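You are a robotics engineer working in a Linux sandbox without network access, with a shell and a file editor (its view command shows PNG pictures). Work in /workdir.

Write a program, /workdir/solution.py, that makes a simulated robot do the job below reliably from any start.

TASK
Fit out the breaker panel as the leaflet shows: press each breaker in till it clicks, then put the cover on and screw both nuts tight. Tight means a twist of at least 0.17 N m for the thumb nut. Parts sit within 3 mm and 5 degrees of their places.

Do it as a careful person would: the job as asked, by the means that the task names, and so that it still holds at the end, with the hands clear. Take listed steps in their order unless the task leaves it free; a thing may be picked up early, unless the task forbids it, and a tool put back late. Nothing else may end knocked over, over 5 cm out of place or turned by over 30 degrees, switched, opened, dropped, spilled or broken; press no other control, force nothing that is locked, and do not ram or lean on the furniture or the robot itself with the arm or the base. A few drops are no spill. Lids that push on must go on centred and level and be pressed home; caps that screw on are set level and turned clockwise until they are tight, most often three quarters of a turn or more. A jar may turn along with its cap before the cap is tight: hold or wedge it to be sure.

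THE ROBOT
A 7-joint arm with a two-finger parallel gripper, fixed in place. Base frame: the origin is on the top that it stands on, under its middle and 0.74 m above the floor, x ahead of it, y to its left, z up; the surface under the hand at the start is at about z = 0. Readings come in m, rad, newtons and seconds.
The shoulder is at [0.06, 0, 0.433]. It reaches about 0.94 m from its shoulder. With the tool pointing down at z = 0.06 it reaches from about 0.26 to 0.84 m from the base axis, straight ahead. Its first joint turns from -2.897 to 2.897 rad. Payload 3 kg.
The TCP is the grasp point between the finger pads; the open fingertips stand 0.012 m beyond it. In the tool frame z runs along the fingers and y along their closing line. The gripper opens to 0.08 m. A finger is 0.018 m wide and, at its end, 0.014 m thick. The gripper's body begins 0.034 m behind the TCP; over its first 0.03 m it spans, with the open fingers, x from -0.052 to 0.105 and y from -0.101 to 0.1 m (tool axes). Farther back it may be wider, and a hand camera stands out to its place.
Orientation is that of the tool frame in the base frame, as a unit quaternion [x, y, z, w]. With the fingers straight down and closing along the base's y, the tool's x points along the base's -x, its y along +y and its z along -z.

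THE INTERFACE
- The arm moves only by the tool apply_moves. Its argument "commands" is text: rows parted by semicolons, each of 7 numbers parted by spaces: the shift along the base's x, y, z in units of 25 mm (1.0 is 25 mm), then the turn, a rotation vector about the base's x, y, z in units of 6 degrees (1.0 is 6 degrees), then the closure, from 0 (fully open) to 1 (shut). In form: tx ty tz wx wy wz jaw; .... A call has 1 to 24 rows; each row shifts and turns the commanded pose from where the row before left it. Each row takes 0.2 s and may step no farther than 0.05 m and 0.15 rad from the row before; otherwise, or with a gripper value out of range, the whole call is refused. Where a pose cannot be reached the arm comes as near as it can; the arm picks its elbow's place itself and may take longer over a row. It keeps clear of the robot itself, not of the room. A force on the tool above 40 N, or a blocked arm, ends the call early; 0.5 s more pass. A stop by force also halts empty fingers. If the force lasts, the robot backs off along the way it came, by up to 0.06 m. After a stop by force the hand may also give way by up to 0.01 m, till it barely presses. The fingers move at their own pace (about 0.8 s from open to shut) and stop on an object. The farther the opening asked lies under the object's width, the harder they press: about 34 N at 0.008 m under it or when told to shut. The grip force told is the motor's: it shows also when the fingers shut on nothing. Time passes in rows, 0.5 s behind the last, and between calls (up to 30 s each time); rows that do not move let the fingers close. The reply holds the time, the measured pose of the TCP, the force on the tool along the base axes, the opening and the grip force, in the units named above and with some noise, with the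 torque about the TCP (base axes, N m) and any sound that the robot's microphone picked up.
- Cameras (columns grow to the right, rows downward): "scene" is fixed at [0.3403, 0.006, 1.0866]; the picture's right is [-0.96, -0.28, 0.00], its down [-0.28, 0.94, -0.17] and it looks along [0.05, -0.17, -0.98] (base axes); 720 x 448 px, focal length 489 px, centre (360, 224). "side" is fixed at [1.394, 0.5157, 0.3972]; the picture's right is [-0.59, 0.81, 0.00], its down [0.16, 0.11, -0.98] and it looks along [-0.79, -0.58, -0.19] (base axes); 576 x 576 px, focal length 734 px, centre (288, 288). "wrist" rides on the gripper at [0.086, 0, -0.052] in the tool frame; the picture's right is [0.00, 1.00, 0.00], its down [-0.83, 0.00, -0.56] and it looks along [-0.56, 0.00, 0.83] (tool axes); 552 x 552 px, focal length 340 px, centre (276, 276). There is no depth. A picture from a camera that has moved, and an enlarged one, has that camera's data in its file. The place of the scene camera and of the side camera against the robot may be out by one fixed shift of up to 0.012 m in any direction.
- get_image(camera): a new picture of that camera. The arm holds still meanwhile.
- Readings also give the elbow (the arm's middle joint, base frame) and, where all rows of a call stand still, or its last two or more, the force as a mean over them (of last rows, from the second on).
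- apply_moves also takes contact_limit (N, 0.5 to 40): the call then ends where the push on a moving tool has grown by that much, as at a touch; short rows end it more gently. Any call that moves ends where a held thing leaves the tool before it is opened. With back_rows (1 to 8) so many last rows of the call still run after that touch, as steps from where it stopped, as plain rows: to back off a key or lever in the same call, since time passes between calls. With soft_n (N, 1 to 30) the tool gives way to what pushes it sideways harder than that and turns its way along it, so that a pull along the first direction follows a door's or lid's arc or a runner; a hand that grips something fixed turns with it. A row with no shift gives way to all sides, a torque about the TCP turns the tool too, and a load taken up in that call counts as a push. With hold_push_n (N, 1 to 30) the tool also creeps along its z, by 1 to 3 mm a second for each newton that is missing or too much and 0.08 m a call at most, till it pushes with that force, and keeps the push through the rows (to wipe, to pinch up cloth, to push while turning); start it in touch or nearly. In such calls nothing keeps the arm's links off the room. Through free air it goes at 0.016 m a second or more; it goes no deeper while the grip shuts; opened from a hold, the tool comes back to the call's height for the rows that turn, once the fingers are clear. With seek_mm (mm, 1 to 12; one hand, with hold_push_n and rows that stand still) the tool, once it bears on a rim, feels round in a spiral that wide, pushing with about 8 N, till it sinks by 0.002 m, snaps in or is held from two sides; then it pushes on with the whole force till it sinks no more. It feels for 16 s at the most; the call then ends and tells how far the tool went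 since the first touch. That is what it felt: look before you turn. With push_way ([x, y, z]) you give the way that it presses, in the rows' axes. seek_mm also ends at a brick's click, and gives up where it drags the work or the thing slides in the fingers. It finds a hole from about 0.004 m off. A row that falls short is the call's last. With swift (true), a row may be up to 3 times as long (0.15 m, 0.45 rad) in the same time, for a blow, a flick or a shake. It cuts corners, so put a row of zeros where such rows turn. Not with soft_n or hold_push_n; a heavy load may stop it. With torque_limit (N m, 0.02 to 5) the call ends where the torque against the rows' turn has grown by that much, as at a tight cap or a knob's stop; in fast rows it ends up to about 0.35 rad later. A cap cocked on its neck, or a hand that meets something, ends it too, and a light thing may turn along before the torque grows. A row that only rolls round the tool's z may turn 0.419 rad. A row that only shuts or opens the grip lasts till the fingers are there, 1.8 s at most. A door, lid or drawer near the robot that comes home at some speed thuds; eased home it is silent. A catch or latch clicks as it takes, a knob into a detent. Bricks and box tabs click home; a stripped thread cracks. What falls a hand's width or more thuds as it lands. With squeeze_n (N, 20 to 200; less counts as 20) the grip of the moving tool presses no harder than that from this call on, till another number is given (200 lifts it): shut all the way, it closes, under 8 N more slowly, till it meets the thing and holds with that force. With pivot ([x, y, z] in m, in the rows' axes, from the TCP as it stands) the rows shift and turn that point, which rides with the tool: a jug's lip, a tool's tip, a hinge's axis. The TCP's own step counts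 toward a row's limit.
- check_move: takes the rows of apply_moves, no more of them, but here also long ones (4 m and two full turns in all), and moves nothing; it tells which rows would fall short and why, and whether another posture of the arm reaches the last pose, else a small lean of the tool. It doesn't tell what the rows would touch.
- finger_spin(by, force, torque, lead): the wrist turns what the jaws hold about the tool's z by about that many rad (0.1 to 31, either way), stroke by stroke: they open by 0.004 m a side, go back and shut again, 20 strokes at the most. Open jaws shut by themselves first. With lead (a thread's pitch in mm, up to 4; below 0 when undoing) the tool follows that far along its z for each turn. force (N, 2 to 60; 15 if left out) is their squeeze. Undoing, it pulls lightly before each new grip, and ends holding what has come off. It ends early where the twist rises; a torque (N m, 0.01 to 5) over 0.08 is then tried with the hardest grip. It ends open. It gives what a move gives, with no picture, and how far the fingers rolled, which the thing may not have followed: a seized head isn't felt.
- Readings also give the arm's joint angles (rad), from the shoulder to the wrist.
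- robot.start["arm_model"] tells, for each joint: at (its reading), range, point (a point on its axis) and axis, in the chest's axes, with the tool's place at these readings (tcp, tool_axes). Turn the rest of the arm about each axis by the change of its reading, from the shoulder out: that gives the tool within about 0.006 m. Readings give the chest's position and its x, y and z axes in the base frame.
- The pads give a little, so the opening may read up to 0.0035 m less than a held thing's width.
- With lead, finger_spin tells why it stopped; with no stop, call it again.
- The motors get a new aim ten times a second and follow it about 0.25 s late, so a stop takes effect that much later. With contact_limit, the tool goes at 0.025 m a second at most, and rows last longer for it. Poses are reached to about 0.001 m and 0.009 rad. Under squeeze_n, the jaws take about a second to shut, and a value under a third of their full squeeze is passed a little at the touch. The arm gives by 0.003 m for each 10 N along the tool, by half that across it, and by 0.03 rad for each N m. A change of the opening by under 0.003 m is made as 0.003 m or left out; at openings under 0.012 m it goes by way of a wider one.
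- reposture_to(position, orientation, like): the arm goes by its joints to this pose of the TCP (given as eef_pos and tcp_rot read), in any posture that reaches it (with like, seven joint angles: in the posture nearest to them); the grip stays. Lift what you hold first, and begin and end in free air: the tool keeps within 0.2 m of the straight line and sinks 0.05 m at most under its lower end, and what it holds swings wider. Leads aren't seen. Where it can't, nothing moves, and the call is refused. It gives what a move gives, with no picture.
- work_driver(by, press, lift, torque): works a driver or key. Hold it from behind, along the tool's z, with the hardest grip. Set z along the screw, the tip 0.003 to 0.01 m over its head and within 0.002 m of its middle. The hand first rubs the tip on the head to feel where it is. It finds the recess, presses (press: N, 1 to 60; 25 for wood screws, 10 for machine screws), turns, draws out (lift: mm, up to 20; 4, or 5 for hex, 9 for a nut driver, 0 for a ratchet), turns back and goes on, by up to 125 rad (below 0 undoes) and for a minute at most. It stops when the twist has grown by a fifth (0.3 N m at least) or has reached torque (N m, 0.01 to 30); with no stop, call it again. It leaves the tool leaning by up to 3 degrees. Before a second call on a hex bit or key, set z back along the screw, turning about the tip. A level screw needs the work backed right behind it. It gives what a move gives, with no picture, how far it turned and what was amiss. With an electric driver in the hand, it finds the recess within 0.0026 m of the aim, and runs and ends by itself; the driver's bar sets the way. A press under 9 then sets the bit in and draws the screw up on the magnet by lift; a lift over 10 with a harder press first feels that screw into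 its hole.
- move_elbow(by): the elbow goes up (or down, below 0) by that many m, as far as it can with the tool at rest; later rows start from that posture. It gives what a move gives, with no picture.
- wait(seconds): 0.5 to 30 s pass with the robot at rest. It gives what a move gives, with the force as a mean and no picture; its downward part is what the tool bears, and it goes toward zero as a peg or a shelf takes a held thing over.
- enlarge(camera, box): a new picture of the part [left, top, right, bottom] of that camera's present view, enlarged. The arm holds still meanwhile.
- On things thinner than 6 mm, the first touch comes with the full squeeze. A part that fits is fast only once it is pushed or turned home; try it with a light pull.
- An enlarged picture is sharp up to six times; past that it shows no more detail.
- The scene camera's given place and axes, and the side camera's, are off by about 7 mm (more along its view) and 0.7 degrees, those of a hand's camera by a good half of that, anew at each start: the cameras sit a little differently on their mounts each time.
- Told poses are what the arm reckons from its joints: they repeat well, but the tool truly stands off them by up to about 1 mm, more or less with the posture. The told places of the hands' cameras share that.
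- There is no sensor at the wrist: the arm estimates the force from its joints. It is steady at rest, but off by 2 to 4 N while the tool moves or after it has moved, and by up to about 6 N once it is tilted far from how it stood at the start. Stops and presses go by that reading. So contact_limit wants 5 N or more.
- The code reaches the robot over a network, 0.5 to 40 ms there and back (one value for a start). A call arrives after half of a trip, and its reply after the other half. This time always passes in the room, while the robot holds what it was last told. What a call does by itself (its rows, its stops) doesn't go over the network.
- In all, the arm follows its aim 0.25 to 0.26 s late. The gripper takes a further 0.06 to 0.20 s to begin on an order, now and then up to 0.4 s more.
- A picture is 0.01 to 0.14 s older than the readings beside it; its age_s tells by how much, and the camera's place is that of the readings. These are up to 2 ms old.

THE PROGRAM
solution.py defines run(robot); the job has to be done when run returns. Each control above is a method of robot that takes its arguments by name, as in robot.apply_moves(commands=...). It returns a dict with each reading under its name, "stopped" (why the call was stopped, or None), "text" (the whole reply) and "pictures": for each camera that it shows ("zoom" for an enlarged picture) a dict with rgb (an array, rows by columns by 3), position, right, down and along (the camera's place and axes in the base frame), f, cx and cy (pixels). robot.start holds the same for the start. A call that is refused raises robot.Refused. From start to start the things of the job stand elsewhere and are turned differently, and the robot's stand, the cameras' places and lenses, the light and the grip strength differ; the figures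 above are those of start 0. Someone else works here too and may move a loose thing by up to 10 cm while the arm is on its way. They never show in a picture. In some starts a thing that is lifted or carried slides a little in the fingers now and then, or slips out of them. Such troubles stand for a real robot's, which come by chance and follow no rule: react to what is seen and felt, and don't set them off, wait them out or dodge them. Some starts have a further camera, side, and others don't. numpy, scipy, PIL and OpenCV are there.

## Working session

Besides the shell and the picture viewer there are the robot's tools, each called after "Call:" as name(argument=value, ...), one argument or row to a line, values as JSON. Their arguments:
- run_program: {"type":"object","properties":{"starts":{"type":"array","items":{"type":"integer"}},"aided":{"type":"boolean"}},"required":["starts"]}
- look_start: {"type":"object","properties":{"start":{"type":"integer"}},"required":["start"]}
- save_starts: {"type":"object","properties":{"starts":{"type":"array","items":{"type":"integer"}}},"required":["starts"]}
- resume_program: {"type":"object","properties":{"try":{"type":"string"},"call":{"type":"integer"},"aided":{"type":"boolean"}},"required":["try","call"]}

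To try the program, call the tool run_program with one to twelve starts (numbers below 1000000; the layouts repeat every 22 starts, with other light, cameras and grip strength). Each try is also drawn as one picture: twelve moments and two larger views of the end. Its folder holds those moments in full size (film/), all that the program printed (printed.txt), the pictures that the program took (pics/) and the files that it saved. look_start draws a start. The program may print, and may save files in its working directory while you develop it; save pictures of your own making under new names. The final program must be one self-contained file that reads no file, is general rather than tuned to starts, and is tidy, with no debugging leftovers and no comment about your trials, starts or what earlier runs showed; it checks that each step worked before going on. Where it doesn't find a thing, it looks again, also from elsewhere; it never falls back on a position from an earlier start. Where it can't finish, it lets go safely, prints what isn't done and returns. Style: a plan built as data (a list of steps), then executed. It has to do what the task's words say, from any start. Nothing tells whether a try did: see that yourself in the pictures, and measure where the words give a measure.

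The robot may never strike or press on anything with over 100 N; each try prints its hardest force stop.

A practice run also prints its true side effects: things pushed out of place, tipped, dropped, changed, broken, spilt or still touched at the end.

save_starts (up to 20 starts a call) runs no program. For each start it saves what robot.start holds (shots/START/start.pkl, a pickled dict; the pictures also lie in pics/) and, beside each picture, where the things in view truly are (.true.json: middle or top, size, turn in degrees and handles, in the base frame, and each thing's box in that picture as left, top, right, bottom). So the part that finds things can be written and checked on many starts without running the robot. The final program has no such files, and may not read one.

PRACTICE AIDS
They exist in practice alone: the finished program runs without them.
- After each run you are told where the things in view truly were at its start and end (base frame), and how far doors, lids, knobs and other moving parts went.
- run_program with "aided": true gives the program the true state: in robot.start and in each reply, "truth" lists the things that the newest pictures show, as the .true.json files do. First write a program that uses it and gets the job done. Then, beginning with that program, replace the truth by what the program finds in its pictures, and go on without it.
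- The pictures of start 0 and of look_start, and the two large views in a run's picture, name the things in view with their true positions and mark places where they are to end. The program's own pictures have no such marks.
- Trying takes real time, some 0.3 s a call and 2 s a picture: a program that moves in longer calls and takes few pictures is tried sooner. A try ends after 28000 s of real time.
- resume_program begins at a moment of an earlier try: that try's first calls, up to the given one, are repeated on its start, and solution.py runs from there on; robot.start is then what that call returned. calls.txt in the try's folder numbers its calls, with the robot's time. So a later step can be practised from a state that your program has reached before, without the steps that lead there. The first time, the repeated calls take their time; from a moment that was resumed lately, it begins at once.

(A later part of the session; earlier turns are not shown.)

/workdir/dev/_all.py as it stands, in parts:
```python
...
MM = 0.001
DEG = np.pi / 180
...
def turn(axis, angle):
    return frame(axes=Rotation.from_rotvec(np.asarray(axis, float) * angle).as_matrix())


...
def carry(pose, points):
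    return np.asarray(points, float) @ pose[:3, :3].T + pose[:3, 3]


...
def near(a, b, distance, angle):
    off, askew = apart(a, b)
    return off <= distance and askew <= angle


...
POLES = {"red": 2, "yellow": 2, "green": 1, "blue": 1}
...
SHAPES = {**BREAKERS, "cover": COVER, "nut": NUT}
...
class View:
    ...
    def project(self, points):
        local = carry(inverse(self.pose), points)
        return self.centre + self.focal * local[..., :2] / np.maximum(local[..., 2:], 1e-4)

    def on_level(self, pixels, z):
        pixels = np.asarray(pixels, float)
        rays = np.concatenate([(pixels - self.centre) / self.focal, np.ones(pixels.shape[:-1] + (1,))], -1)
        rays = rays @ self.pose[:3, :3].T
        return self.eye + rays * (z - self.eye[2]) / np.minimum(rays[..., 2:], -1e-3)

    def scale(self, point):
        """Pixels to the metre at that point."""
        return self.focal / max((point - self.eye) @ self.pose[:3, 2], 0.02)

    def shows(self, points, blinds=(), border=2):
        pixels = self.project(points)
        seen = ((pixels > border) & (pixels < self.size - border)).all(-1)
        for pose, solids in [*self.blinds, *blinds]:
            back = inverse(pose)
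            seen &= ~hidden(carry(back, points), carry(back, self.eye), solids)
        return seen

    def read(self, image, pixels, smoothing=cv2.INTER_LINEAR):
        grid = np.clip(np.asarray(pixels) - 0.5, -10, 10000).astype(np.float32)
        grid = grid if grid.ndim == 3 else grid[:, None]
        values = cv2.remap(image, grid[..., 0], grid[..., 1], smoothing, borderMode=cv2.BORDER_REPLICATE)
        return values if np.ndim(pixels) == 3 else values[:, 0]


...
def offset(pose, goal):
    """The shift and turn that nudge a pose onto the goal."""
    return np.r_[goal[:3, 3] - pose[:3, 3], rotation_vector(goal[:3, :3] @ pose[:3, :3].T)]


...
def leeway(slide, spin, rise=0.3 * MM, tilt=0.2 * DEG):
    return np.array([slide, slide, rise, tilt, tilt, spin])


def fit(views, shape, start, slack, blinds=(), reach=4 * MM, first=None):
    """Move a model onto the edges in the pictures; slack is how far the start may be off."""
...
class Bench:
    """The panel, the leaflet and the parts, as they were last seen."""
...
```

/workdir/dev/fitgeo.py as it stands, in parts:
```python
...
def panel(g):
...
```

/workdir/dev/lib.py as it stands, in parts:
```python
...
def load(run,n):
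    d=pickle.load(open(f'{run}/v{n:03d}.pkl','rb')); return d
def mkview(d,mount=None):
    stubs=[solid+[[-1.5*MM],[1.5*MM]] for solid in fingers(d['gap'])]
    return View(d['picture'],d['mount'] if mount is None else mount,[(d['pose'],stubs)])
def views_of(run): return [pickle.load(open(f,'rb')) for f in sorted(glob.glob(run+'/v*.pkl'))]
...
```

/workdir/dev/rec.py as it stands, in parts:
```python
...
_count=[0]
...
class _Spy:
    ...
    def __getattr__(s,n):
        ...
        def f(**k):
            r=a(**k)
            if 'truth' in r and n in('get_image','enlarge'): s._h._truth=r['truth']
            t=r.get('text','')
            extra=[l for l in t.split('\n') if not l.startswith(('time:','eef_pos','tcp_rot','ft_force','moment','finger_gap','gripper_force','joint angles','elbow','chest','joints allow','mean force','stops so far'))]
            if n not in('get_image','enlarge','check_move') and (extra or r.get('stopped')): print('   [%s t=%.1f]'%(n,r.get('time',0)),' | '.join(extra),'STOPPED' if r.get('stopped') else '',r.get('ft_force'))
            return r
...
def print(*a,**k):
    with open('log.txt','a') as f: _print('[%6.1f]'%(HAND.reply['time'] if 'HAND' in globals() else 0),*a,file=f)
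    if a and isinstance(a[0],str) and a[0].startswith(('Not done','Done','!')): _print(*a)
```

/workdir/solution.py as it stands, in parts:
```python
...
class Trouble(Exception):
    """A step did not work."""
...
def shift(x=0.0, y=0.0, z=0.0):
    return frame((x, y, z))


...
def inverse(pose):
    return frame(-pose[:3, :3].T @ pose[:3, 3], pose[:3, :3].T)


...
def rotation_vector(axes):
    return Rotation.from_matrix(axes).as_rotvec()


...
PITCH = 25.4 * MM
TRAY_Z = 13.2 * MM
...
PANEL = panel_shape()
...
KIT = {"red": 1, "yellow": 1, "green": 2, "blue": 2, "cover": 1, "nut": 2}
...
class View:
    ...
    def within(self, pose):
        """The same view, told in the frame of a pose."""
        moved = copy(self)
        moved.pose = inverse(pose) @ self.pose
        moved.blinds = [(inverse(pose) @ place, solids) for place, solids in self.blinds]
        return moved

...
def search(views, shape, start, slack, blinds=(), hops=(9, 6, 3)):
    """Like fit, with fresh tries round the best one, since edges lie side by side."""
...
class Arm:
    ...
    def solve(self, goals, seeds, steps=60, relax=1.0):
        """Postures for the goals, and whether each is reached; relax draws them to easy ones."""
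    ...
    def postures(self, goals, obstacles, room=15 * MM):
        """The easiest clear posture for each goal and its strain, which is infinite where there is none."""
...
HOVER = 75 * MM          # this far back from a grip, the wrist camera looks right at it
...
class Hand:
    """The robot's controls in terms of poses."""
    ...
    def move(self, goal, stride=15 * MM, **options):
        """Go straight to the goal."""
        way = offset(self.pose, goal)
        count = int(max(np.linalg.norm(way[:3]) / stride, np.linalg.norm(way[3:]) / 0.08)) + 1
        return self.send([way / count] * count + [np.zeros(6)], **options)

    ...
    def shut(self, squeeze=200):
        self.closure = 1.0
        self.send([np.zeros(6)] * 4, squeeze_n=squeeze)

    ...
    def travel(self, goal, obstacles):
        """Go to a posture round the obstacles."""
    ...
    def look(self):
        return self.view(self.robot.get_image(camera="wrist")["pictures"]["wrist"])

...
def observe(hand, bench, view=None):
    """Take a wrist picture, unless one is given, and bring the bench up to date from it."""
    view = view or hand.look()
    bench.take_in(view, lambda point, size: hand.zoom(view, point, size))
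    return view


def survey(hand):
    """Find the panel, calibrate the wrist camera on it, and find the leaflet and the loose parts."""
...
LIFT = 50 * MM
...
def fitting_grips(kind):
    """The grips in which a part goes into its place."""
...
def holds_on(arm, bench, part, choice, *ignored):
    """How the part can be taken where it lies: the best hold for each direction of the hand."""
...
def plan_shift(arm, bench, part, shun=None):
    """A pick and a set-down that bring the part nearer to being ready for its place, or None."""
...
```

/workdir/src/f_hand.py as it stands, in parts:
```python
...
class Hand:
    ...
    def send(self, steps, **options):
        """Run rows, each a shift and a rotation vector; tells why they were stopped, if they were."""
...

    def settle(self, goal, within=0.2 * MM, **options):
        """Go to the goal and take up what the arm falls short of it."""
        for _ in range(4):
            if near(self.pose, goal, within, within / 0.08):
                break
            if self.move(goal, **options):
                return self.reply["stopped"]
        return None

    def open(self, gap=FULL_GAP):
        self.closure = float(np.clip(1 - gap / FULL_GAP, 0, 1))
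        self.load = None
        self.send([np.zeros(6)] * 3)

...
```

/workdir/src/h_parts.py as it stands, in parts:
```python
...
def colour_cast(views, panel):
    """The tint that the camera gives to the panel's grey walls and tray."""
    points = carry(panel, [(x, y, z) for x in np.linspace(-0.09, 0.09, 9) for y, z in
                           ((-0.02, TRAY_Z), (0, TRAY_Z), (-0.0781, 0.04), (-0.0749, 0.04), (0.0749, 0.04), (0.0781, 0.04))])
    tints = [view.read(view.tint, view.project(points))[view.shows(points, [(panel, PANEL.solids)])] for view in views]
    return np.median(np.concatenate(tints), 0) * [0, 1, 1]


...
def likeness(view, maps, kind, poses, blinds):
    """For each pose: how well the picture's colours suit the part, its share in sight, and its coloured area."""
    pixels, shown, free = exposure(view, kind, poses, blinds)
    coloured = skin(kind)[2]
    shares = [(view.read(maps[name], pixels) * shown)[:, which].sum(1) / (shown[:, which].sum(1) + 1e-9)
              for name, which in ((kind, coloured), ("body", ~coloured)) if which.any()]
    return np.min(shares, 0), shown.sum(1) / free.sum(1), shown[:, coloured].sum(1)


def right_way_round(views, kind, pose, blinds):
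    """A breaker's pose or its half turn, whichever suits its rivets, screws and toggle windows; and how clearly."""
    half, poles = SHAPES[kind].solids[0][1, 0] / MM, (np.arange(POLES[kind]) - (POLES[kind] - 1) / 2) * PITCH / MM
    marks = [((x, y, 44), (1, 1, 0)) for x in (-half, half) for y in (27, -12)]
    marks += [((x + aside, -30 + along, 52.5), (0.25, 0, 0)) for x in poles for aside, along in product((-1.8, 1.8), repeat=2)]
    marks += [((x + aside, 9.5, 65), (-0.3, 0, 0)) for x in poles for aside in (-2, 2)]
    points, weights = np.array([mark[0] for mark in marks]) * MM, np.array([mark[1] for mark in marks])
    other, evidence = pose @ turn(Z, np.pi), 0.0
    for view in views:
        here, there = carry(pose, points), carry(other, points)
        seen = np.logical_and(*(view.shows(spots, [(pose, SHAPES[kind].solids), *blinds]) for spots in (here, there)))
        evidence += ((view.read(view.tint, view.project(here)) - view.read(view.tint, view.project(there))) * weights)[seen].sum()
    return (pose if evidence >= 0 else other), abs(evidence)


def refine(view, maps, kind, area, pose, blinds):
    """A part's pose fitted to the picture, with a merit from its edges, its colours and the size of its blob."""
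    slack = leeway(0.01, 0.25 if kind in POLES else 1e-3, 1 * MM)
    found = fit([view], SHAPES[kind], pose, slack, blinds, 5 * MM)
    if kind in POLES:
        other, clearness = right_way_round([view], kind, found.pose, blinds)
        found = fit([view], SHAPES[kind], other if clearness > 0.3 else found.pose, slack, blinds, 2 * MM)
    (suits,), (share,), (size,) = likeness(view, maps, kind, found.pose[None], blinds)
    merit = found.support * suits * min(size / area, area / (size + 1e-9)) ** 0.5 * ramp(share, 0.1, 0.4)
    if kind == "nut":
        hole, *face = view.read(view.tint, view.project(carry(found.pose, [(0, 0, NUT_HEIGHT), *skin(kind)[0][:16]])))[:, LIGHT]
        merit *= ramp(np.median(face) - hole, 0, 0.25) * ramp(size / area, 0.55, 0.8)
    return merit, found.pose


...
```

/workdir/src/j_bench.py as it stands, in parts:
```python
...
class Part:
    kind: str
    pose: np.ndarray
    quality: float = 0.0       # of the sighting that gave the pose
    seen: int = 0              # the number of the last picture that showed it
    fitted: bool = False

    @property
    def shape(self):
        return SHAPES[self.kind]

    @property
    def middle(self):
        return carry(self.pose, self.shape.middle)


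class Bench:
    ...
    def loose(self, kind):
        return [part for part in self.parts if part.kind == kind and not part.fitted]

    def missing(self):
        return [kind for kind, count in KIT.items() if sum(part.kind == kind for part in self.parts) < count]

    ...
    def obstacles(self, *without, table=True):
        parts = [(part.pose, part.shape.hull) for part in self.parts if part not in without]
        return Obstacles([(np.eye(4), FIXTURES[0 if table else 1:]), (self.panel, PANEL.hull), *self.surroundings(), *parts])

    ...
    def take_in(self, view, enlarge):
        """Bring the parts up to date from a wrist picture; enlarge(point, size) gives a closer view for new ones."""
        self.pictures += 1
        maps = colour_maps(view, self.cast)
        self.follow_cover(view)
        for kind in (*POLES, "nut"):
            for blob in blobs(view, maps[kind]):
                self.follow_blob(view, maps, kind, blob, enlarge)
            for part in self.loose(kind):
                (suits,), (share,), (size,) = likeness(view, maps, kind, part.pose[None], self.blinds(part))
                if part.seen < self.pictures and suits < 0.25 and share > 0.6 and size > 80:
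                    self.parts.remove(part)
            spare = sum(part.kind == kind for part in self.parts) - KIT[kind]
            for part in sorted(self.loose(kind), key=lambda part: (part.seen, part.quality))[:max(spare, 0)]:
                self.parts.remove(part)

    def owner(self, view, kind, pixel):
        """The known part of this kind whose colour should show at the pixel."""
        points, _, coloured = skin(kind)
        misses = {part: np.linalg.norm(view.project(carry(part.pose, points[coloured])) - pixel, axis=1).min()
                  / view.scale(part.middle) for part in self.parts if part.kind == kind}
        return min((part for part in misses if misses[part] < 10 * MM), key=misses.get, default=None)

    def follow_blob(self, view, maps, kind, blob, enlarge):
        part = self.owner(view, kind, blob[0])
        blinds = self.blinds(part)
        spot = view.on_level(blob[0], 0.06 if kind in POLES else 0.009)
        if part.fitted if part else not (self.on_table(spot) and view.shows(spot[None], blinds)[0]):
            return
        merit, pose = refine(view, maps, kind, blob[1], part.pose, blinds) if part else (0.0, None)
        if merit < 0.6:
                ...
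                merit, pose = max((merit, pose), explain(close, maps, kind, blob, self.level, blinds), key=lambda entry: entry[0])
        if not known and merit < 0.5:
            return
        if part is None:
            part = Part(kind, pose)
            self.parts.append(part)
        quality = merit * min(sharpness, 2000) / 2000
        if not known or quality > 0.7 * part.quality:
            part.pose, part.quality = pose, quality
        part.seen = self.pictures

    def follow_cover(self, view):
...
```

View /workdir/v/m.png

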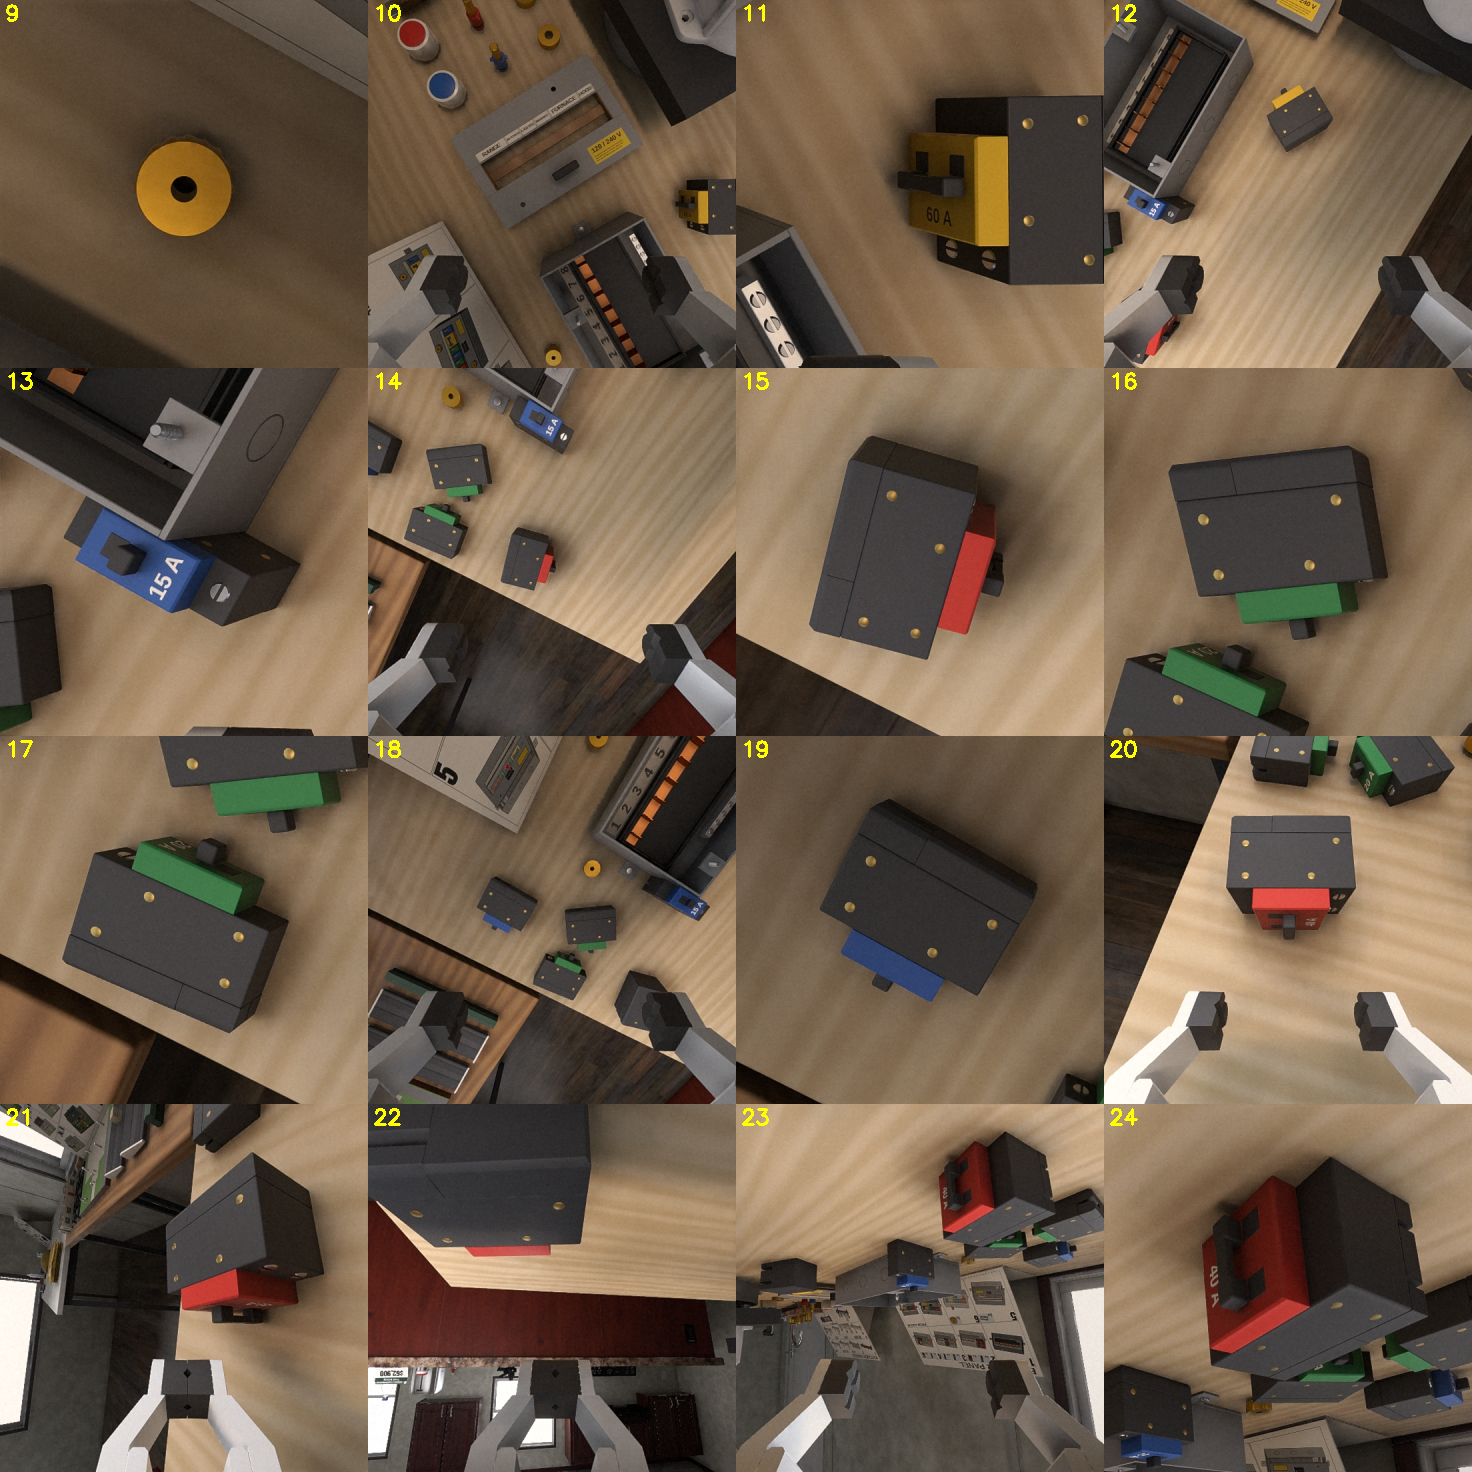

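```bash
cd /workdir && python3 - <<'E'
import re
p='src/h_parts.py'; s=open(p).read()
s=s.replace('''    other, evidence = pose @ turn(Z, np.pi), 0.0
    for view in views:
        here, there = carry(pose, points), carry(other, points)
        seen = np.logical_and(*(view.shows(spots, [(pose, SHAPES[kind].solids), *blinds]) for spots in (here, there)))
        evidence += ((view.read(view.tint, view.project(here)) - view.read(view.tint, view.project(there))) * weights)[seen].sum()
    return (pose if evidence >= 0 else other), abs(evidence)
''','''    here, there = carry(pose, points), carry(pose, points * [1, -1, 1])
    seen = np.logical_and(*(view.shows(spots, [(pose, SHAPES[kind].solids), *blinds]) for spots in (here, there)))
    evidence = ((view.read(view.tint, view.project(here)) - view.read(view.tint, view.project(there))) * weights)[seen].sum()
    return (pose if evidence >= 0 else pose @ turn(Z, np.pi)), abs(evidence)
''').replace('def right_way_round(views, kind','def right_way_round(view, kind').replace('right_way_round([view], kind','right_way_round(view, kind')
open(p,'w').write(s)
p='src/f_hand.py'; s=open(p).read()
a=s.index('    def settle('); b=s.index('    def open(')
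s=s[:a]+'''    def settle(self, goal, within=0.4 * MM):
        """Take up what the arm falls short of a goal in free air. It ignores tiny moves, so each goes by a detour."""
        for _ in range(5):
            if near(self.pose, goal, within, 0.25 * DEG):
                break
            detour = np.r_[self.random.normal(0, 0.2 * MM, 2), 2.5 * MM, 0, 0, 0.8 * DEG]
            if self.send([detour, offset(self.pose, goal) - detour, np.zeros(6), np.zeros(6)]):
                return self.reply["stopped"]
        return None

'''+s[b:]
open(p,'w').write(s)
E
cat > dev/t.py <<'E'
exec(open('/workdir/dev/lib.py').read())
D=views_of('runs/010_start14'); m=D[-1]['mount']
V=[mkview(d,m) for d in D]
b=Bench(D[19]['bench'][0]); b.leaflet=D[19]['bench'][1]; b.cast=colour_cast(V[:4],b.panel)
parts=D[19]['bench'][2]
for n in range(9,21):
    v=V[n-1]; out=[]
    for k,p,_ in parts:
        if k in POLES and v.shows(carry(p,SHAPES[k].middle)[None])[0]:
            f=fit([v],SHAPES[k],p,leeway(0.01,0.25,1*MM),(),4*MM)
            q,c=right_way_round(v,k,f.pose,())
            out.append('%s s%.2f %s%.2f'%(k,f.support,'+' if q is f.pose else '-',c))
    print(n,int(v.scale(v.on_level(v.centre*0+276,0))),out)
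E
python3 dev/t.py
```

```text
9 5741 []
10 947 ['yellow s0.90 +4.80']
11 3214 ['yellow s0.94 +5.20']
12 948 ['yellow s0.90 +2.33', 'blue s0.74 +0.63']
13 3108 ['blue s0.70 +1.10']
14 916 ['blue s0.73 +2.04', 'red s0.70 -1.48', 'green s0.73 -2.15', 'green s0.97 +3.47']
15 3187 ['red s0.86 -2.48']
16 3341 ['green s0.89 -2.33', 'green s0.81 +2.52']
17 3329 ['green s0.91 -2.37', 'green s0.85 +3.71']
18 918 ['blue s0.89 +0.61', 'red s0.93 +0.00', 'green s0.69 -2.16', 'green s0.99 +3.16', 'blue s0.63 -2.23']
19 3313 ['blue s0.85 -2.57']
20 1912 ['red s0.63 -3.70', 'green s0.75 -1.11', 'green s0.95 +0.34']
```

```bash
cd /workdir && python3 - <<'E'
p='src/h_parts.py'; s=open(p).read()
s=s.replace('''    shares = [(view.read(maps[name], pixels) * shown)[:, which].sum(1) / (shown[:, which].sum(1) + 1e-9)
''','''    shares = [((view.read(maps[name], pixels) * shown)[:, which].sum(1) + 3) / (shown[:, which].sum(1) + 3)
''')
open(p,'w').write(s)
p='src/j_bench.py'; s=open(p).read()
s=s.replace('''    fitted: bool = False
''','''    doubts: int = 0            # pictures since then that should have shown it
    fitted: bool = False
''')
a=s.index("            for part in self.loose(kind):\n                (suits,)"); b=s.index("    def owner(")
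s=s[:a]+'''            for part in self.loose(kind):
                if part.seen < self.pictures:
                    self.follow_edges(view, maps, part)
            spare = sum(part.kind == kind for part in self.parts) - KIT[kind]
            for part in sorted(self.loose(kind), key=lambda part: (-part.doubts, part.seen, part.quality))[:max(spare, 0)]:
                self.parts.remove(part)

    def follow_edges(self, view, maps, part):
        """Confirm, doubt or forget a part that its colour did not show."""
        blinds = self.blinds(part)
        (suits,), (share,), _ = likeness(view, maps, part.kind, part.pose[None], blinds)
        if share < 0.6 or view.scale(part.middle) < 700:
            return
        found = fit([view], part.shape, part.pose, leeway(5 * MM, 0.1 if part.kind in POLES else 1e-3, 1 * MM), blinds)
        if suits < 0.25:
            self.parts.remove(part)
        elif suits < 0.6 or found.support < 0.6:
            part.doubts += 1
        elif view.scale(part.middle) > 1300:
            part.pose, part.seen, part.doubts = found.pose, self.pictures, 0

'''+s[b:]
s=s.replace('''            part.pose, part.quality = pose, quality
        part.seen = self.pictures
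''','''            part.pose, part.quality = pose, quality
        part.seen, part.doubts = self.pictures, 0
''')
open(p,'w').write(s)
E
cat > dev/build.py <<'E'
import sys,glob,re
src=''.join(open(f).read() for f in sorted(glob.glob('/workdir/src/*.py')) if len(sys.argv)==1 or sys.argv[1]=='rec' or 'z_' not in f)
if len(sys.argv)>1:
    src+='\n\n'+open('/workdir/dev/rec.py').read()
    for f in sys.argv[1:]:
        if f!='rec': src+='\n\n'+open(f).read()
else:
    src=''.join(l for l in src.splitlines(True) if not l.lstrip().startswith('dbg('))
open('/workdir/solution.py','w').write(src.rstrip()+'\n')
compile(src,'solution.py','exec')
E
cat >> dev/rec.py <<'E'
def mm(p): return (np.r_[p[:3,3]*1000,rotation_vector(p[:3,:3])/DEG]).round(2)
def dbg(*a): print(*[round(float(x),3) if isinstance(x,(float,np.floating)) else x for x in a])
E
sed -i "s/'joints allow','mean force','stops so far'))\]/'joints allow','mean force','stops so far')) and l.strip()]/" dev/rec.py
cat >> dev/lib.py <<'E'
def mm(p): return (np.r_[p[:3,3]*1000,rotation_vector(p[:3,:3])/DEG]).round(2)
def dbg(*a): print(*[round(float(x),3) if isinstance(x,(float,np.floating)) else x for x in a])
E
cat > src/m_carry.py <<'E'
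# ---------------------------------------------------------------- taking and setting down

def posture_near(hand, tool, joints):
    return hand.arm.solve(tool, joints, 30, 0)[0][0]


def pick(hand, bench, part, hold):
    """Take and lift the part, unless a look from close by shows that it no longer lies as the hold has it."""
    grip = hold.grip
    dbg('pick', part.kind, 'w', grip.width, 'lean', np.arccos(min(1, -hold.tool[2, 2])) / DEG, 'cost', hold.cost, 'at', part.middle)
    hand.open(grip.opening)
    hand.travel(posture_near(hand, hold.tool @ shift(z=-HOVER), hold.joints), bench.obstacles())
    observe(hand, bench)
    dbg('  hover v', _count[0], part.seen == bench.pictures, part.quality, mm(inverse(hold.pose) @ part.pose))
    if part.seen < bench.pictures or not near(part.pose, hold.pose, 4 * MM, 5 * DEG):
        return False
    tool = part.pose @ grip.pose
    hand.move(tool @ shift(z=-HOVER))
    if hand.move(tool, contact_limit=10) or hand.settle(tool, 0.6 * MM):
        hand.move(tool @ shift(z=-HOVER))
        raise Trouble(f"the hand met something on its way to the {part.kind} part")
    hand.shut()
    dbg('  shut', hand.gap, hand.reply['gripper_force'], hand.force, mm(inverse(tool) @ hand.pose))
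    if abs(hand.gap + 1 * MM - grip.width) > 3 * MM:
        hand.open(grip.opening)
        hand.move(tool @ shift(z=-HOVER))
        raise Trouble(f"the fingers did not close on the {part.kind} part")
    hand.load = inverse(grip.pose), part.shape.hull
    hand.move(shift(z=LIFT) @ tool, stride=8 * MM)
    regard_load(hand, part)
    return True


def regard_load(hand, part):
    """Look at what is held and bring its place in the fingers up to date."""
    view = hand.look()
    slack = np.array([6 * MM, 1 * MM, 6 * MM, 1.5 * DEG, 12 * DEG, 1.5 * DEG])
    found = search([view.within(hand.pose)], part.shape, hand.load[0], slack, (), (4, 2))
    dbg('  in hand v', _count[0], found.support, found.points, mm(found.pose @ inverse(hand.load[0])), 'gap', hand.gap, hand.force)
    hand.load = found.pose, part.shape.hull
    return view


def put(hand, bench, part, hold):
    """Set the held part down on the table."""
    hand.travel(posture_near(hand, shift(z=LIFT) @ hold.tool, hold.joints), bench.obstacles(part))
    regard_load(hand, part)
    tool = hold.pose @ inverse(hand.load[0])
    hand.move(shift(z=LIFT / 2) @ tool)
    hand.move(shift(z=5 * MM) @ tool, contact_limit=8) or hand.move(shift(z=-2.5 * MM) @ tool, 1.5 * MM, contact_limit=5)
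    dbg('  put', hand.reply['stopped'] is not None, (hand.pose - tool)[:3, 3] / MM, hand.force)
    part.pose = hold.pose
    hand.open(hold.grip.opening)
    hand.move(hand.pose @ shift(z=-HOVER))
    observe(hand, bench)
    dbg('  stands v', _count[0], part.seen == bench.pictures, part.quality, mm(inverse(hold.pose) @ part.pose))


E
cat > dev/e2.py <<'E'
def panel_now(hand,bench,view,part):
    blinds=[(p.pose,p.shape.solids) for p in bench.parts if p is not part]+[(hand.pose@hand.load[0],part.shape.solids)]
    f=search([view],PANEL,bench.panel,leeway(3*MM,0.5*DEG,2*MM,0.3*DEG),blinds,(2,))
    dbg('  panel',f.support,f.points,mm(inverse(bench.panel)@f.pose))
    return f.pose
def fetch(hand,bench,kind):
    for _ in range(6):
        part=min(bench.loose(kind),key=lambda p:-p.pose[2,2]+np.linalg.norm(p.middle))
        H=holds_on(hand.arm,bench,part,fitting_grips(part.kind)) if part.pose[2,2]>.9 else []
        if H:
            if pick(hand,bench,part,H[0]): return part
            continue
        a,c=plan_shift(hand.arm,bench,part)
        if pick(hand,bench,part,a): put(hand,bench,part,c)
def run(robot):
    hand=Hand(robot); bench=survey(hand)
    dbg('missing',bench.missing())
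    for kind,slot in (('red',0.5),('green',2)):
        part=fetch(hand,bench,kind)
        seat=shift((slot-3.5)*PITCH,0,TRAY_Z)
        tool=bench.panel@seat@inverse(hand.load[0])
        q,st=hand.arm.postures(tool,bench.obstacles(part))
        hand.travel(posture_near(hand,shift(z=0.095)@tool,q[0]),bench.obstacles(part))
        for top,rise,bias in ((0.08,0.014,1.2*MM),(0.014,0.012,0)):
            view=regard_load(hand,part); panel=panel_now(hand,bench,view,part); held=hand.load[0]
            tool=panel@seat@inverse(held)
            g=panel@seat@shift(bias,0,top)@inverse(held)
            hand.move(g); hand.settle(g); dbg('aligned',mm(inverse(g)@hand.pose))
            g=panel@seat@shift(bias,0,rise)@inverse(held)
            s=hand.move(g,contact_limit=8); dbg('lowered',s,mm(inverse(g)@hand.pose),hand.force)
        for k in range(26):
            s=hand.send([np.array([0,0,-1.2*MM,0,0,0]),np.zeros(6),np.zeros(6)])
            dbg(k,s,mm(inverse(tool)@hand.pose),hand.force,hand.reply['moment'],hand.gap)
            if s or hand.force[2]>33: break
        view=regard_load(hand,part); panel=panel_now(hand,bench,view,part)
        dbg('seated',mm(inverse(panel@seat)@hand.pose@hand.load[0]))
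        hand.send([np.array([0,0,hand.force[2]/3*MM,0,0,0]),np.zeros(6),np.zeros(6)]); dbg('eased',mm(inverse(tool)@hand.pose),hand.force)
        hand.open(58*MM); hand.move(shift(z=HOVER)@hand.pose); part.pose=bench.panel@seat; part.fitted=True; v=hand.look()
        f=fit([v],part.shape,part.pose,leeway(3*MM,3*DEG,5*MM,3*DEG),bench.blinds(part)); dbg('after',f.support,mm(inverse(panel@seat)@f.pose))
E
python3 dev/build.py dev/e2.py
```

```text
(no output)
```

Call:
run_program(
  starts=[14],
  aided=true,
)

```text
start 14: the program ran to its end; ended at 266 s after 202 calls; force stops 1, the hardest at 41 N; side effects: none; picture: runs/012_start14/film.png
truly, at the start (base frame, m): panel cover middle [0.076, -0.274, 0.03], turned 92.0 degrees; red double breaker middle [0.648, -0.15, 0.025], turned 130.0 degrees; green breaker middle [0.59, -0.296, 0.012], turned 62.0 degrees; blue breaker middle [0.482, -0.224, 0.037], turned -179.0 degrees; green breaker middle [0.676, -0.297, 0.012], turned -149.0 degrees; yellow double breaker middle [0.275, -0.117, 0.025], turned -92.0 degrees; blue breaker middle [0.627, -0.43, 0.012], turned 26.0 degrees; thumb nut middle [0.507, -0.347, 0.007], turned -109.0 degrees; thumb nut middle [0.366, -0.429, 0.007], turned -51.0 degrees; panel leaflet middle [0.312, -0.567, 0.133], turned -179.0 degrees; cover rest middle [0.076, -0.274, 0.009], turned -178.0 degrees; blue knob middle [-0.065, -0.365, 0.019], turned 0.0 degrees; blue cartridge middle [-0.065, -0.275, 0.027], turned -110.0 degrees
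truly, at the end (base frame, m): panel cover middle [0.076, -0.274, 0.03], turned 92.0 degrees; red double breaker middle [0.426, -0.295, 0.051], turned 180.0 degrees; green breaker middle [0.388, -0.295, 0.051], turned 180.0 degrees; blue breaker middle [0.482, -0.224, 0.037], turned -179.0 degrees; green breaker middle [0.676, -0.297, 0.012], turned -149.0 degrees; yellow double breaker middle [0.275, -0.117, 0.025], turned -92.0 degrees; blue breaker middle [0.627, -0.43, 0.012], turned 26.0 degrees; thumb nut middle [0.507, -0.347, 0.007], turned -109.0 degrees; thumb nut middle [0.366, -0.429, 0.007], turned -51.0 degrees; panel leaflet middle [0.312, -0.567, 0.133], turned -179.0 degrees; cover rest middle [0.076, -0.274, 0.009], turned -178.0 degrees
```

```bash
cd /workdir && cut -c1-260 runs/012_start14/log.txt
```

```text
[  43.6] missing []
[  43.6] pick red w 0.044 lean 50.126 cost 1.373 at [ 0.6476 -0.1509  0.0229]
[  53.1]   hover v 20 True 0.641 [ 0.78  0.03  0.1  -0.02  0.11  0.01]
[  64.9]   shut 0.044 38.3 [ 0.3 -2.  -0.7] [-0.5  -0.02 -0.01 -0.09 -0.17 -0.12]
[  67.0]   in hand v 21 0.932 412 [ 3.01 -0.43  2.85 -0.27  0.35  0.29] gap 0.044 [-0.5 -0.5 -4.1]
[  72.8]   in hand v 22 0.937 412 [-0.25  0.06 -2.01 -0.07 -0.24  0.16] gap 0.044 [-0.8  1.  -3. ]
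[  75.5]    [apply_moves t=77.4] stopped in row 6: the force on the tool changed by as much as was asked; the commanded pose now lies on the row's line, as far along as the tool got STOPPED [-0.1, 0.9, -2.6]
[  77.4]   put True [ 0.6105 -0.0121 -0.4353] [-0.1  0.9 -2.6]
[  80.6]   stands v 23 True 0.641 [-0.29  0.35 -1.74 -0.05  0.15 -0.2 ]
[  80.6] pick red w 0.044 lean 0.156 cost 0.0 at [ 0.62   -0.1454  0.0357]
[  83.7]   hover v 24 True 0.76 [ 0.17  0.38 -0.02 -0.04  0.01  0.16]
[  96.6]   shut 0.044 38.1 [-0.4  1.3 16.1] [-0.17  0.03 -1.56  0.1  -0.    0.14]
[  98.7]   in hand v 25 0.867 308 [-0.36 -0.15  1.07 -0.2  -0.71  0.66] gap 0.044 [ 0.8 -0.4 -2.2]
[ 102.4]   in hand v 26 0.702 315 [-1.72 -1.35 -0.37  0.04  0.56  0.06] gap 0.044 [ 1.2  0.1 -1.7]
[ 102.4]   panel 0.971 466 [-0.25 -0.08  0.22 -0.03  0.03 -0.03]
[ 110.4] aligned [-0.48  0.41 -0.05  0.33 -0.09  0.15]
[ 113.7] lowered None [ 0.05 -0.22  0.76 -0.13  0.25 -0.43] [ 0.9  0.  -2. ]
[ 113.7]   in hand v 27 0.745 315 [-0.14 -0.02 -0.1   0.13  0.27  0.06] gap 0.044 [ 0.9  0.  -2. ]
[ 113.7]   panel 0.934 297 [-0.43 -0.19  0.23 -0.1   0.01  0.03]
[ 121.5] aligned [-0.09  0.08 -0.16 -0.29  0.27 -0.31]
[ 122.4] lowered None [ 0.01  0.28 -0.46  0.06 -0.07  0.26] [ 0.6  0.4 -2.3]
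[ 123.5] 0 None [  0.19   0.18 -10.56   0.06  -0.07   0.26] [ 0.9  1.6 -1.1] [-0.27, 0.14, 0.0] 0.044
[ 124.7] 1 None [-0.12  0.27 -9.76  0.06 -0.07  0.26] [ 0.3  0.9 -1.4] [-0.15, 0.0, -0.05] 0.044
[ 125.8] 2 None [-0.01  0.07 -8.16  0.06 -0.07  0.26] [ 1.7  0.8 -1.9] [-0.28, 0.16, -0.01] 0.044
[ 126.9] 3 None [-0.11  0.27 -7.66  0.06 -0.07  0.26] [ 1.4  0.1 -1.8] [-0.19, 0.12, 0.01] 0.044
[ 128.0] 4 None [-0.01  0.37 -6.06  0.06 -0.07  0.26] [ 1.9 -0.5 -2. ] [0.02, 0.07, 0.05] 0.044
[ 129.1] 5 None [ 0.09  0.17 -4.76  0.06 -0.07  0.26] [ 2.  -0.6 -1.9] [0.03, 0.08, 0.06] 0.044
[ 130.2] 6 None [-0.21  0.06 -3.96  0.06 -0.07  0.26] [ 1.9 -0.5 -0.8] [0.02, 0.03, 0.12] 0.044
[ 131.3] 7 None [-0.11  0.06 -2.76  0.06 -0.07  0.26] [ 2.1 -0.1 -1.2] [-0.02, 0.04, 0.13] 0.044
[ 132.4] 8 None [ 0.1  -0.04 -1.56  0.06 -0.18  0.26] [ 2.  -0.4 -1.2] [-0.06, 0.23, 0.13] 0.044
[ 133.5] 9 None [-0.1  -0.14 -1.46  0.06 -0.07  0.26] [ 1.4 -0.2  3.2] [-0.06, 0.22, 0.15] 0.044
[ 134.6] 10 None [-0.4  -0.34 -1.46  0.06 -0.07  0.26] [ 1.1 -0.1  5.8] [0.0, 0.28, 0.17] 0.044
[ 135.8] 11 None [-0.7  -0.45 -1.36 -0.05 -0.07  0.26] [0.3 0.8 8.3] [0.07, 0.31, 0.17] 0.044
[ 136.9] 12 None [-0.6  -0.25 -1.26  0.06 -0.07  0.26] [ 0.5  0.2 10.2] [0.05, 0.31, 0.16] 0.044
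[ 138.0] 13 None [-0.6  -0.35 -1.26  0.06 -0.07  0.26] [ 0.1  0.5 12.7] [0.07, 0.34, 0.16] 0.044
[ 139.1] 14 None [-0.7  -0.35 -1.26  0.06 -0.07  0.26] [-0.7  0.9 15.3] [0.08, 0.39, 0.2] 0.044
[ 140.2] 15 None [-0.7  -0.35 -1.16  0.06 -0.07  0.26] [-1.3  1.4 18. ] [0.1, 0.4, 0.18] 0.044
[ 141.3] 16 None [-0.8  -0.45 -1.16 -0.05  0.05  0.26] [-2.7  2.6 23.4] [0.16, 0.47, 0.19] 0.044
[ 141.3]    [apply_moves t=142.4] heard: snap  [-4.0, 4.2, 23.7]
[ 142.4] 17 None [-0.4  -0.14 -0.26 -0.05  0.05  0.26] [-4.   4.2 23.7] [0.01, 0.29, 0.04] 0.044
[ 143.5] 18 None [-0.3  -0.14 -0.26 -0.05 -0.07  0.26] [-5.7  6.3 26.9] [0.01, 0.65, 0.17] 0.044
[ 144.6] 19 None [-0.4  -0.14 -0.26 -0.05 -0.07  0.26] [-7.4  7.  29.4] [-0.07, 0.34, 0.03] 0.044
[ 145.7] 20 None [-0.4  -0.14 -0.26 -0.05 -0.07  0.26] [-7.5  7.3 32.4] [0.17, 0.13, 0.0] 0.044
[ 145.7]    [apply_moves t=146.7] stopped in row 3: the force on the tool passed its limit at 41 N (the readings are from after the stop); the commanded pose is now the measured one STOPPED [1.4, -0.1, 0.3]
[ 146.7] 21 stopped in row 3: the force on the tool passed its limit at 41 N (the readings are from after the stop); the commanded pose is now the measured one [-0.3  -0.04 -0.26 -0.05 -0.07  0.26] [ 1.4 -0.1  0.3] [0.05, -0.05, 0.01] 0.044
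[ 146.7]   in hand v 28 0.765 315 [ 0.4  -0.07  0.44  0.05  0.12 -0.2 ] gap 0.044 [ 1.4 -0.1  0.3]
[ 146.7]   panel 0.938 256 [-0.05 -0.11  0.16 -0.14  0.03 -0.  ]
[ 146.7] seated [-0.22 -0.02 -0.13  0.05 -0.07 -0.03]
[ 148.2] eased [-0.3  -0.04 -0.26  0.06 -0.07  0.26] [ 2.2 -0.2  0. ]
[ 151.6] after 0.908 [-0.44  0.21 -0.12  0.1   0.39 -0.19]
[ 151.6] pick green w 0.076 lean 30.326 cost 4.044 at [ 0.59   -0.2978  0.0104]
[ 161.5]   hover v 30 True 0.718 [ 1.09 -0.94 -0.34 -0.08  0.04 -0.08]
[ 173.5]   shut 0.076 37.8 [ 0.1 -0.9  1.3] [ 0.19  0.12 -0.42 -0.06 -0.01 -0.02]
[ 175.6]   in hand v 31 0.943 338 [ 0.26  1.21 -0.42  0.13  0.63  0.3 ] gap 0.076 [ 1.6  0.7 -0.9]
[ 184.1]   in hand v 32 0.994 340 [ 0.04 -1.41 -1.12 -0.06 -0.21  0.  ] gap 0.076 [ 0.6 -1.1 -3.1]
[ 188.6]   put False [ 0.2935  0.1696 -1.1719] [0.1 1.9 1.5]
[ 191.9]   stands v 33 True 0.83 [-0.14  0.14 -1.86 -0.07 -0.    0.18]
[ 191.9] pick green w 0.044 lean 0.069 cost 0.0 at [ 0.6198 -0.1455  0.0355]
[ 199.5]   hover v 34 True 0.798 [-0.1   0.14 -0.05 -0.03  0.11  0.1 ]
[ 212.4]   shut 0.043 38.2 [ 1.5 -2.9 21.4] [ 0.78 -0.77 -1.6   0.12 -0.05 -0.11]
[ 214.5]   in hand v 35 0.924 264 [ 0.49 -0.25  0.86 -0.15 -1.22 -0.15] gap 0.043 [ 1.9 -1.3 -1.7]
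[ 217.9]   in hand v 36 0.701 265 [-2.72 -1.26  0.5   0.03  1.6  -0.05] gap 0.043 [ 1.8  0.1 -0.7]
[ 217.9]   panel 0.969 536 [ 0.03 -0.02 -0.13 -0.09  0.06 -0.01]
[ 225.7] aligned [-0.36 -0.12 -0.11  0.19 -0.11  0.05]
[ 229.1] lowered None [ 0.01  0.18 -0.01  0.08  0.    0.05] [ 0.9  0.8 -0.5]
[ 229.1]   in hand v 37 0.746 265 [-0.44 -0.26 -0.02 -0.06  0.91  0.01] gap 0.043 [ 0.9  0.8 -0.5]
[ 229.1]   panel 0.959 362 [ 0.01 -0.03  0.03 -0.09  0.03 -0.02]
[ 236.8] aligned [-0.38 -0.09 -0.08  0.13 -0.03  0.16]
[ 237.7] lowered None [-0.17  0.11  0.61  0.13 -0.03  0.16] [ 1.9 -0.3  0.2]
[ 238.8] 0 None [ -0.41  -0.03 -10.08   0.13  -0.03   0.16] [ 2.4  1.2 -1.6] [-0.28, 0.2, 0.11] 0.043
[ 239.9] 1 None [-0.29  0.18 -9.38  0.13 -0.03  0.16] [ 2.6  0.5 -2.5] [-0.21, 0.2, 0.16] 0.043
[ 241.0] 2 None [-0.47  0.08 -8.18  0.13 -0.03  0.16] [ 0.3  0.2 -2.8] [-0.16, 0.03, 0.12] 0.043
[ 242.1] 3 None [-0.34  0.08 -6.88  0.13 -0.03  0.16] [ 1.7 -0.2  0. ] [-0.06, 0.32, 0.02] 0.043
[ 243.2] 4 None [-0.21  0.18 -5.49  0.13 -0.03  0.16] [ 0.5 -0.9 -0.9] [0.02, 0.2, -0.05] 0.043
[ 244.3] 5 None [-0.39  0.28 -4.78  0.13 -0.03  0.16] [ 0.6 -1.  -0.7] [-0.01, 0.2, -0.02] 0.043
[ 245.4] 6 None [-0.36  0.39 -3.38  0.13 -0.03  0.16] [ 0.2 -0.5 -1.6] [0.03, 0.06, 0.0] 0.043
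[ 246.6] 7 None [-0.03  0.29 -1.79  0.13 -0.03  0.16] [ 1.4 -1.3 -1.6] [0.18, 0.25, 0.07] 0.043
[ 247.7] 8 None [-0.21  0.29 -0.98  0.13 -0.03  0.16] [ 2.1 -0.6 -0.9] [0.06, 0.24, 0.09] 0.043
[ 248.8] 9 None [-0.3   0.19 -0.58  0.13 -0.03  0.16] [ 2.1 -0.2  2.4] [-0.03, 0.25, 0.03] 0.043
[ 249.9] 10 None [-0.4  -0.01 -0.48  0.13  0.09  0.16] [1.7 0.  5.8] [-0.01, 0.29, 0.05] 0.043
[ 251.0] 11 None [-0.41 -0.31 -0.78  0.13  0.09  0.16] [0.8 0.4 8.5] [0.1, 0.28, 0.06] 0.043
[ 252.1] 12 None [-0.21 -0.21 -0.68  0.13 -0.03  0.16] [ 1.3 -0.1 10.7] [0.04, 0.29, 0.05] 0.043
[ 253.2] 13 None [-0.31 -0.41 -0.68  0.13 -0.03  0.16] [ 0.2  1.3 13.6] [0.08, 0.17, 0.15] 0.043
[ 254.3] 14 None [-0.31 -0.41 -0.58  0.13 -0.03  0.16] [ 0.1  1.7 16.1] [0.11, 0.16, 0.16] 0.043
[ 254.3]    [apply_moves t=255.4] heard: snap  [-0.7, 3.0, 18.2]
[ 255.4] 15 None [-0.99 -0.3   0.33 -0.1   0.43  0.05] [-0.7  3.  18.2] [0.0, 0.43, -0.05] 0.044
[ 256.5] 16 None [-0.89 -0.31  0.33 -0.21  0.32  0.05] [ 1.5  6.5 19.9] [-0.12, 0.4, 0.1] 0.043
[ 257.6] 17 None [-0.89 -0.41  0.33 -0.21  0.2   0.05] [-0.9  6.9 22.6] [-0.72, 0.47, 0.07] 0.043
[ 258.8] 18 None [-0.89 -0.31  0.33 -0.21  0.2   0.05] [-2.4  3.8 25.9] [-0.48, 0.51, -0.11] 0.043
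[ 259.9] 19 None [-0.89 -0.31  0.33 -0.21  0.2   0.05] [-3.3  2.8 28.2] [-0.24, 0.48, -0.03] 0.043
[ 261.0] 20 None [-0.99 -0.4   0.33 -0.21  0.09  0.05] [-4.8  5.4 33.6] [-0.44, 0.39, -0.16] 0.043
[ 261.0]   in hand v 38 0.72 277 [ 0.97  0.2  -0.32  0.29 -1.06 -0.23] gap 0.043 [-4.8  5.4 33.6]
[ 261.0]   panel 0.941 294 [-0.25  0.12  0.17 -0.09  0.02 -0.01]
[ 261.0] seated [-0.86  0.14 -0.08  0.08  0.99  0.18]
[ 262.4] eased [-0.89 -0.31  0.33 -0.21  0.09  0.05] [ 0.5 -0.2  4.2]
[ 266.1] after 0.906 [-0.01 -0.08 -0.49  0.02  0.21 -0.14]
```

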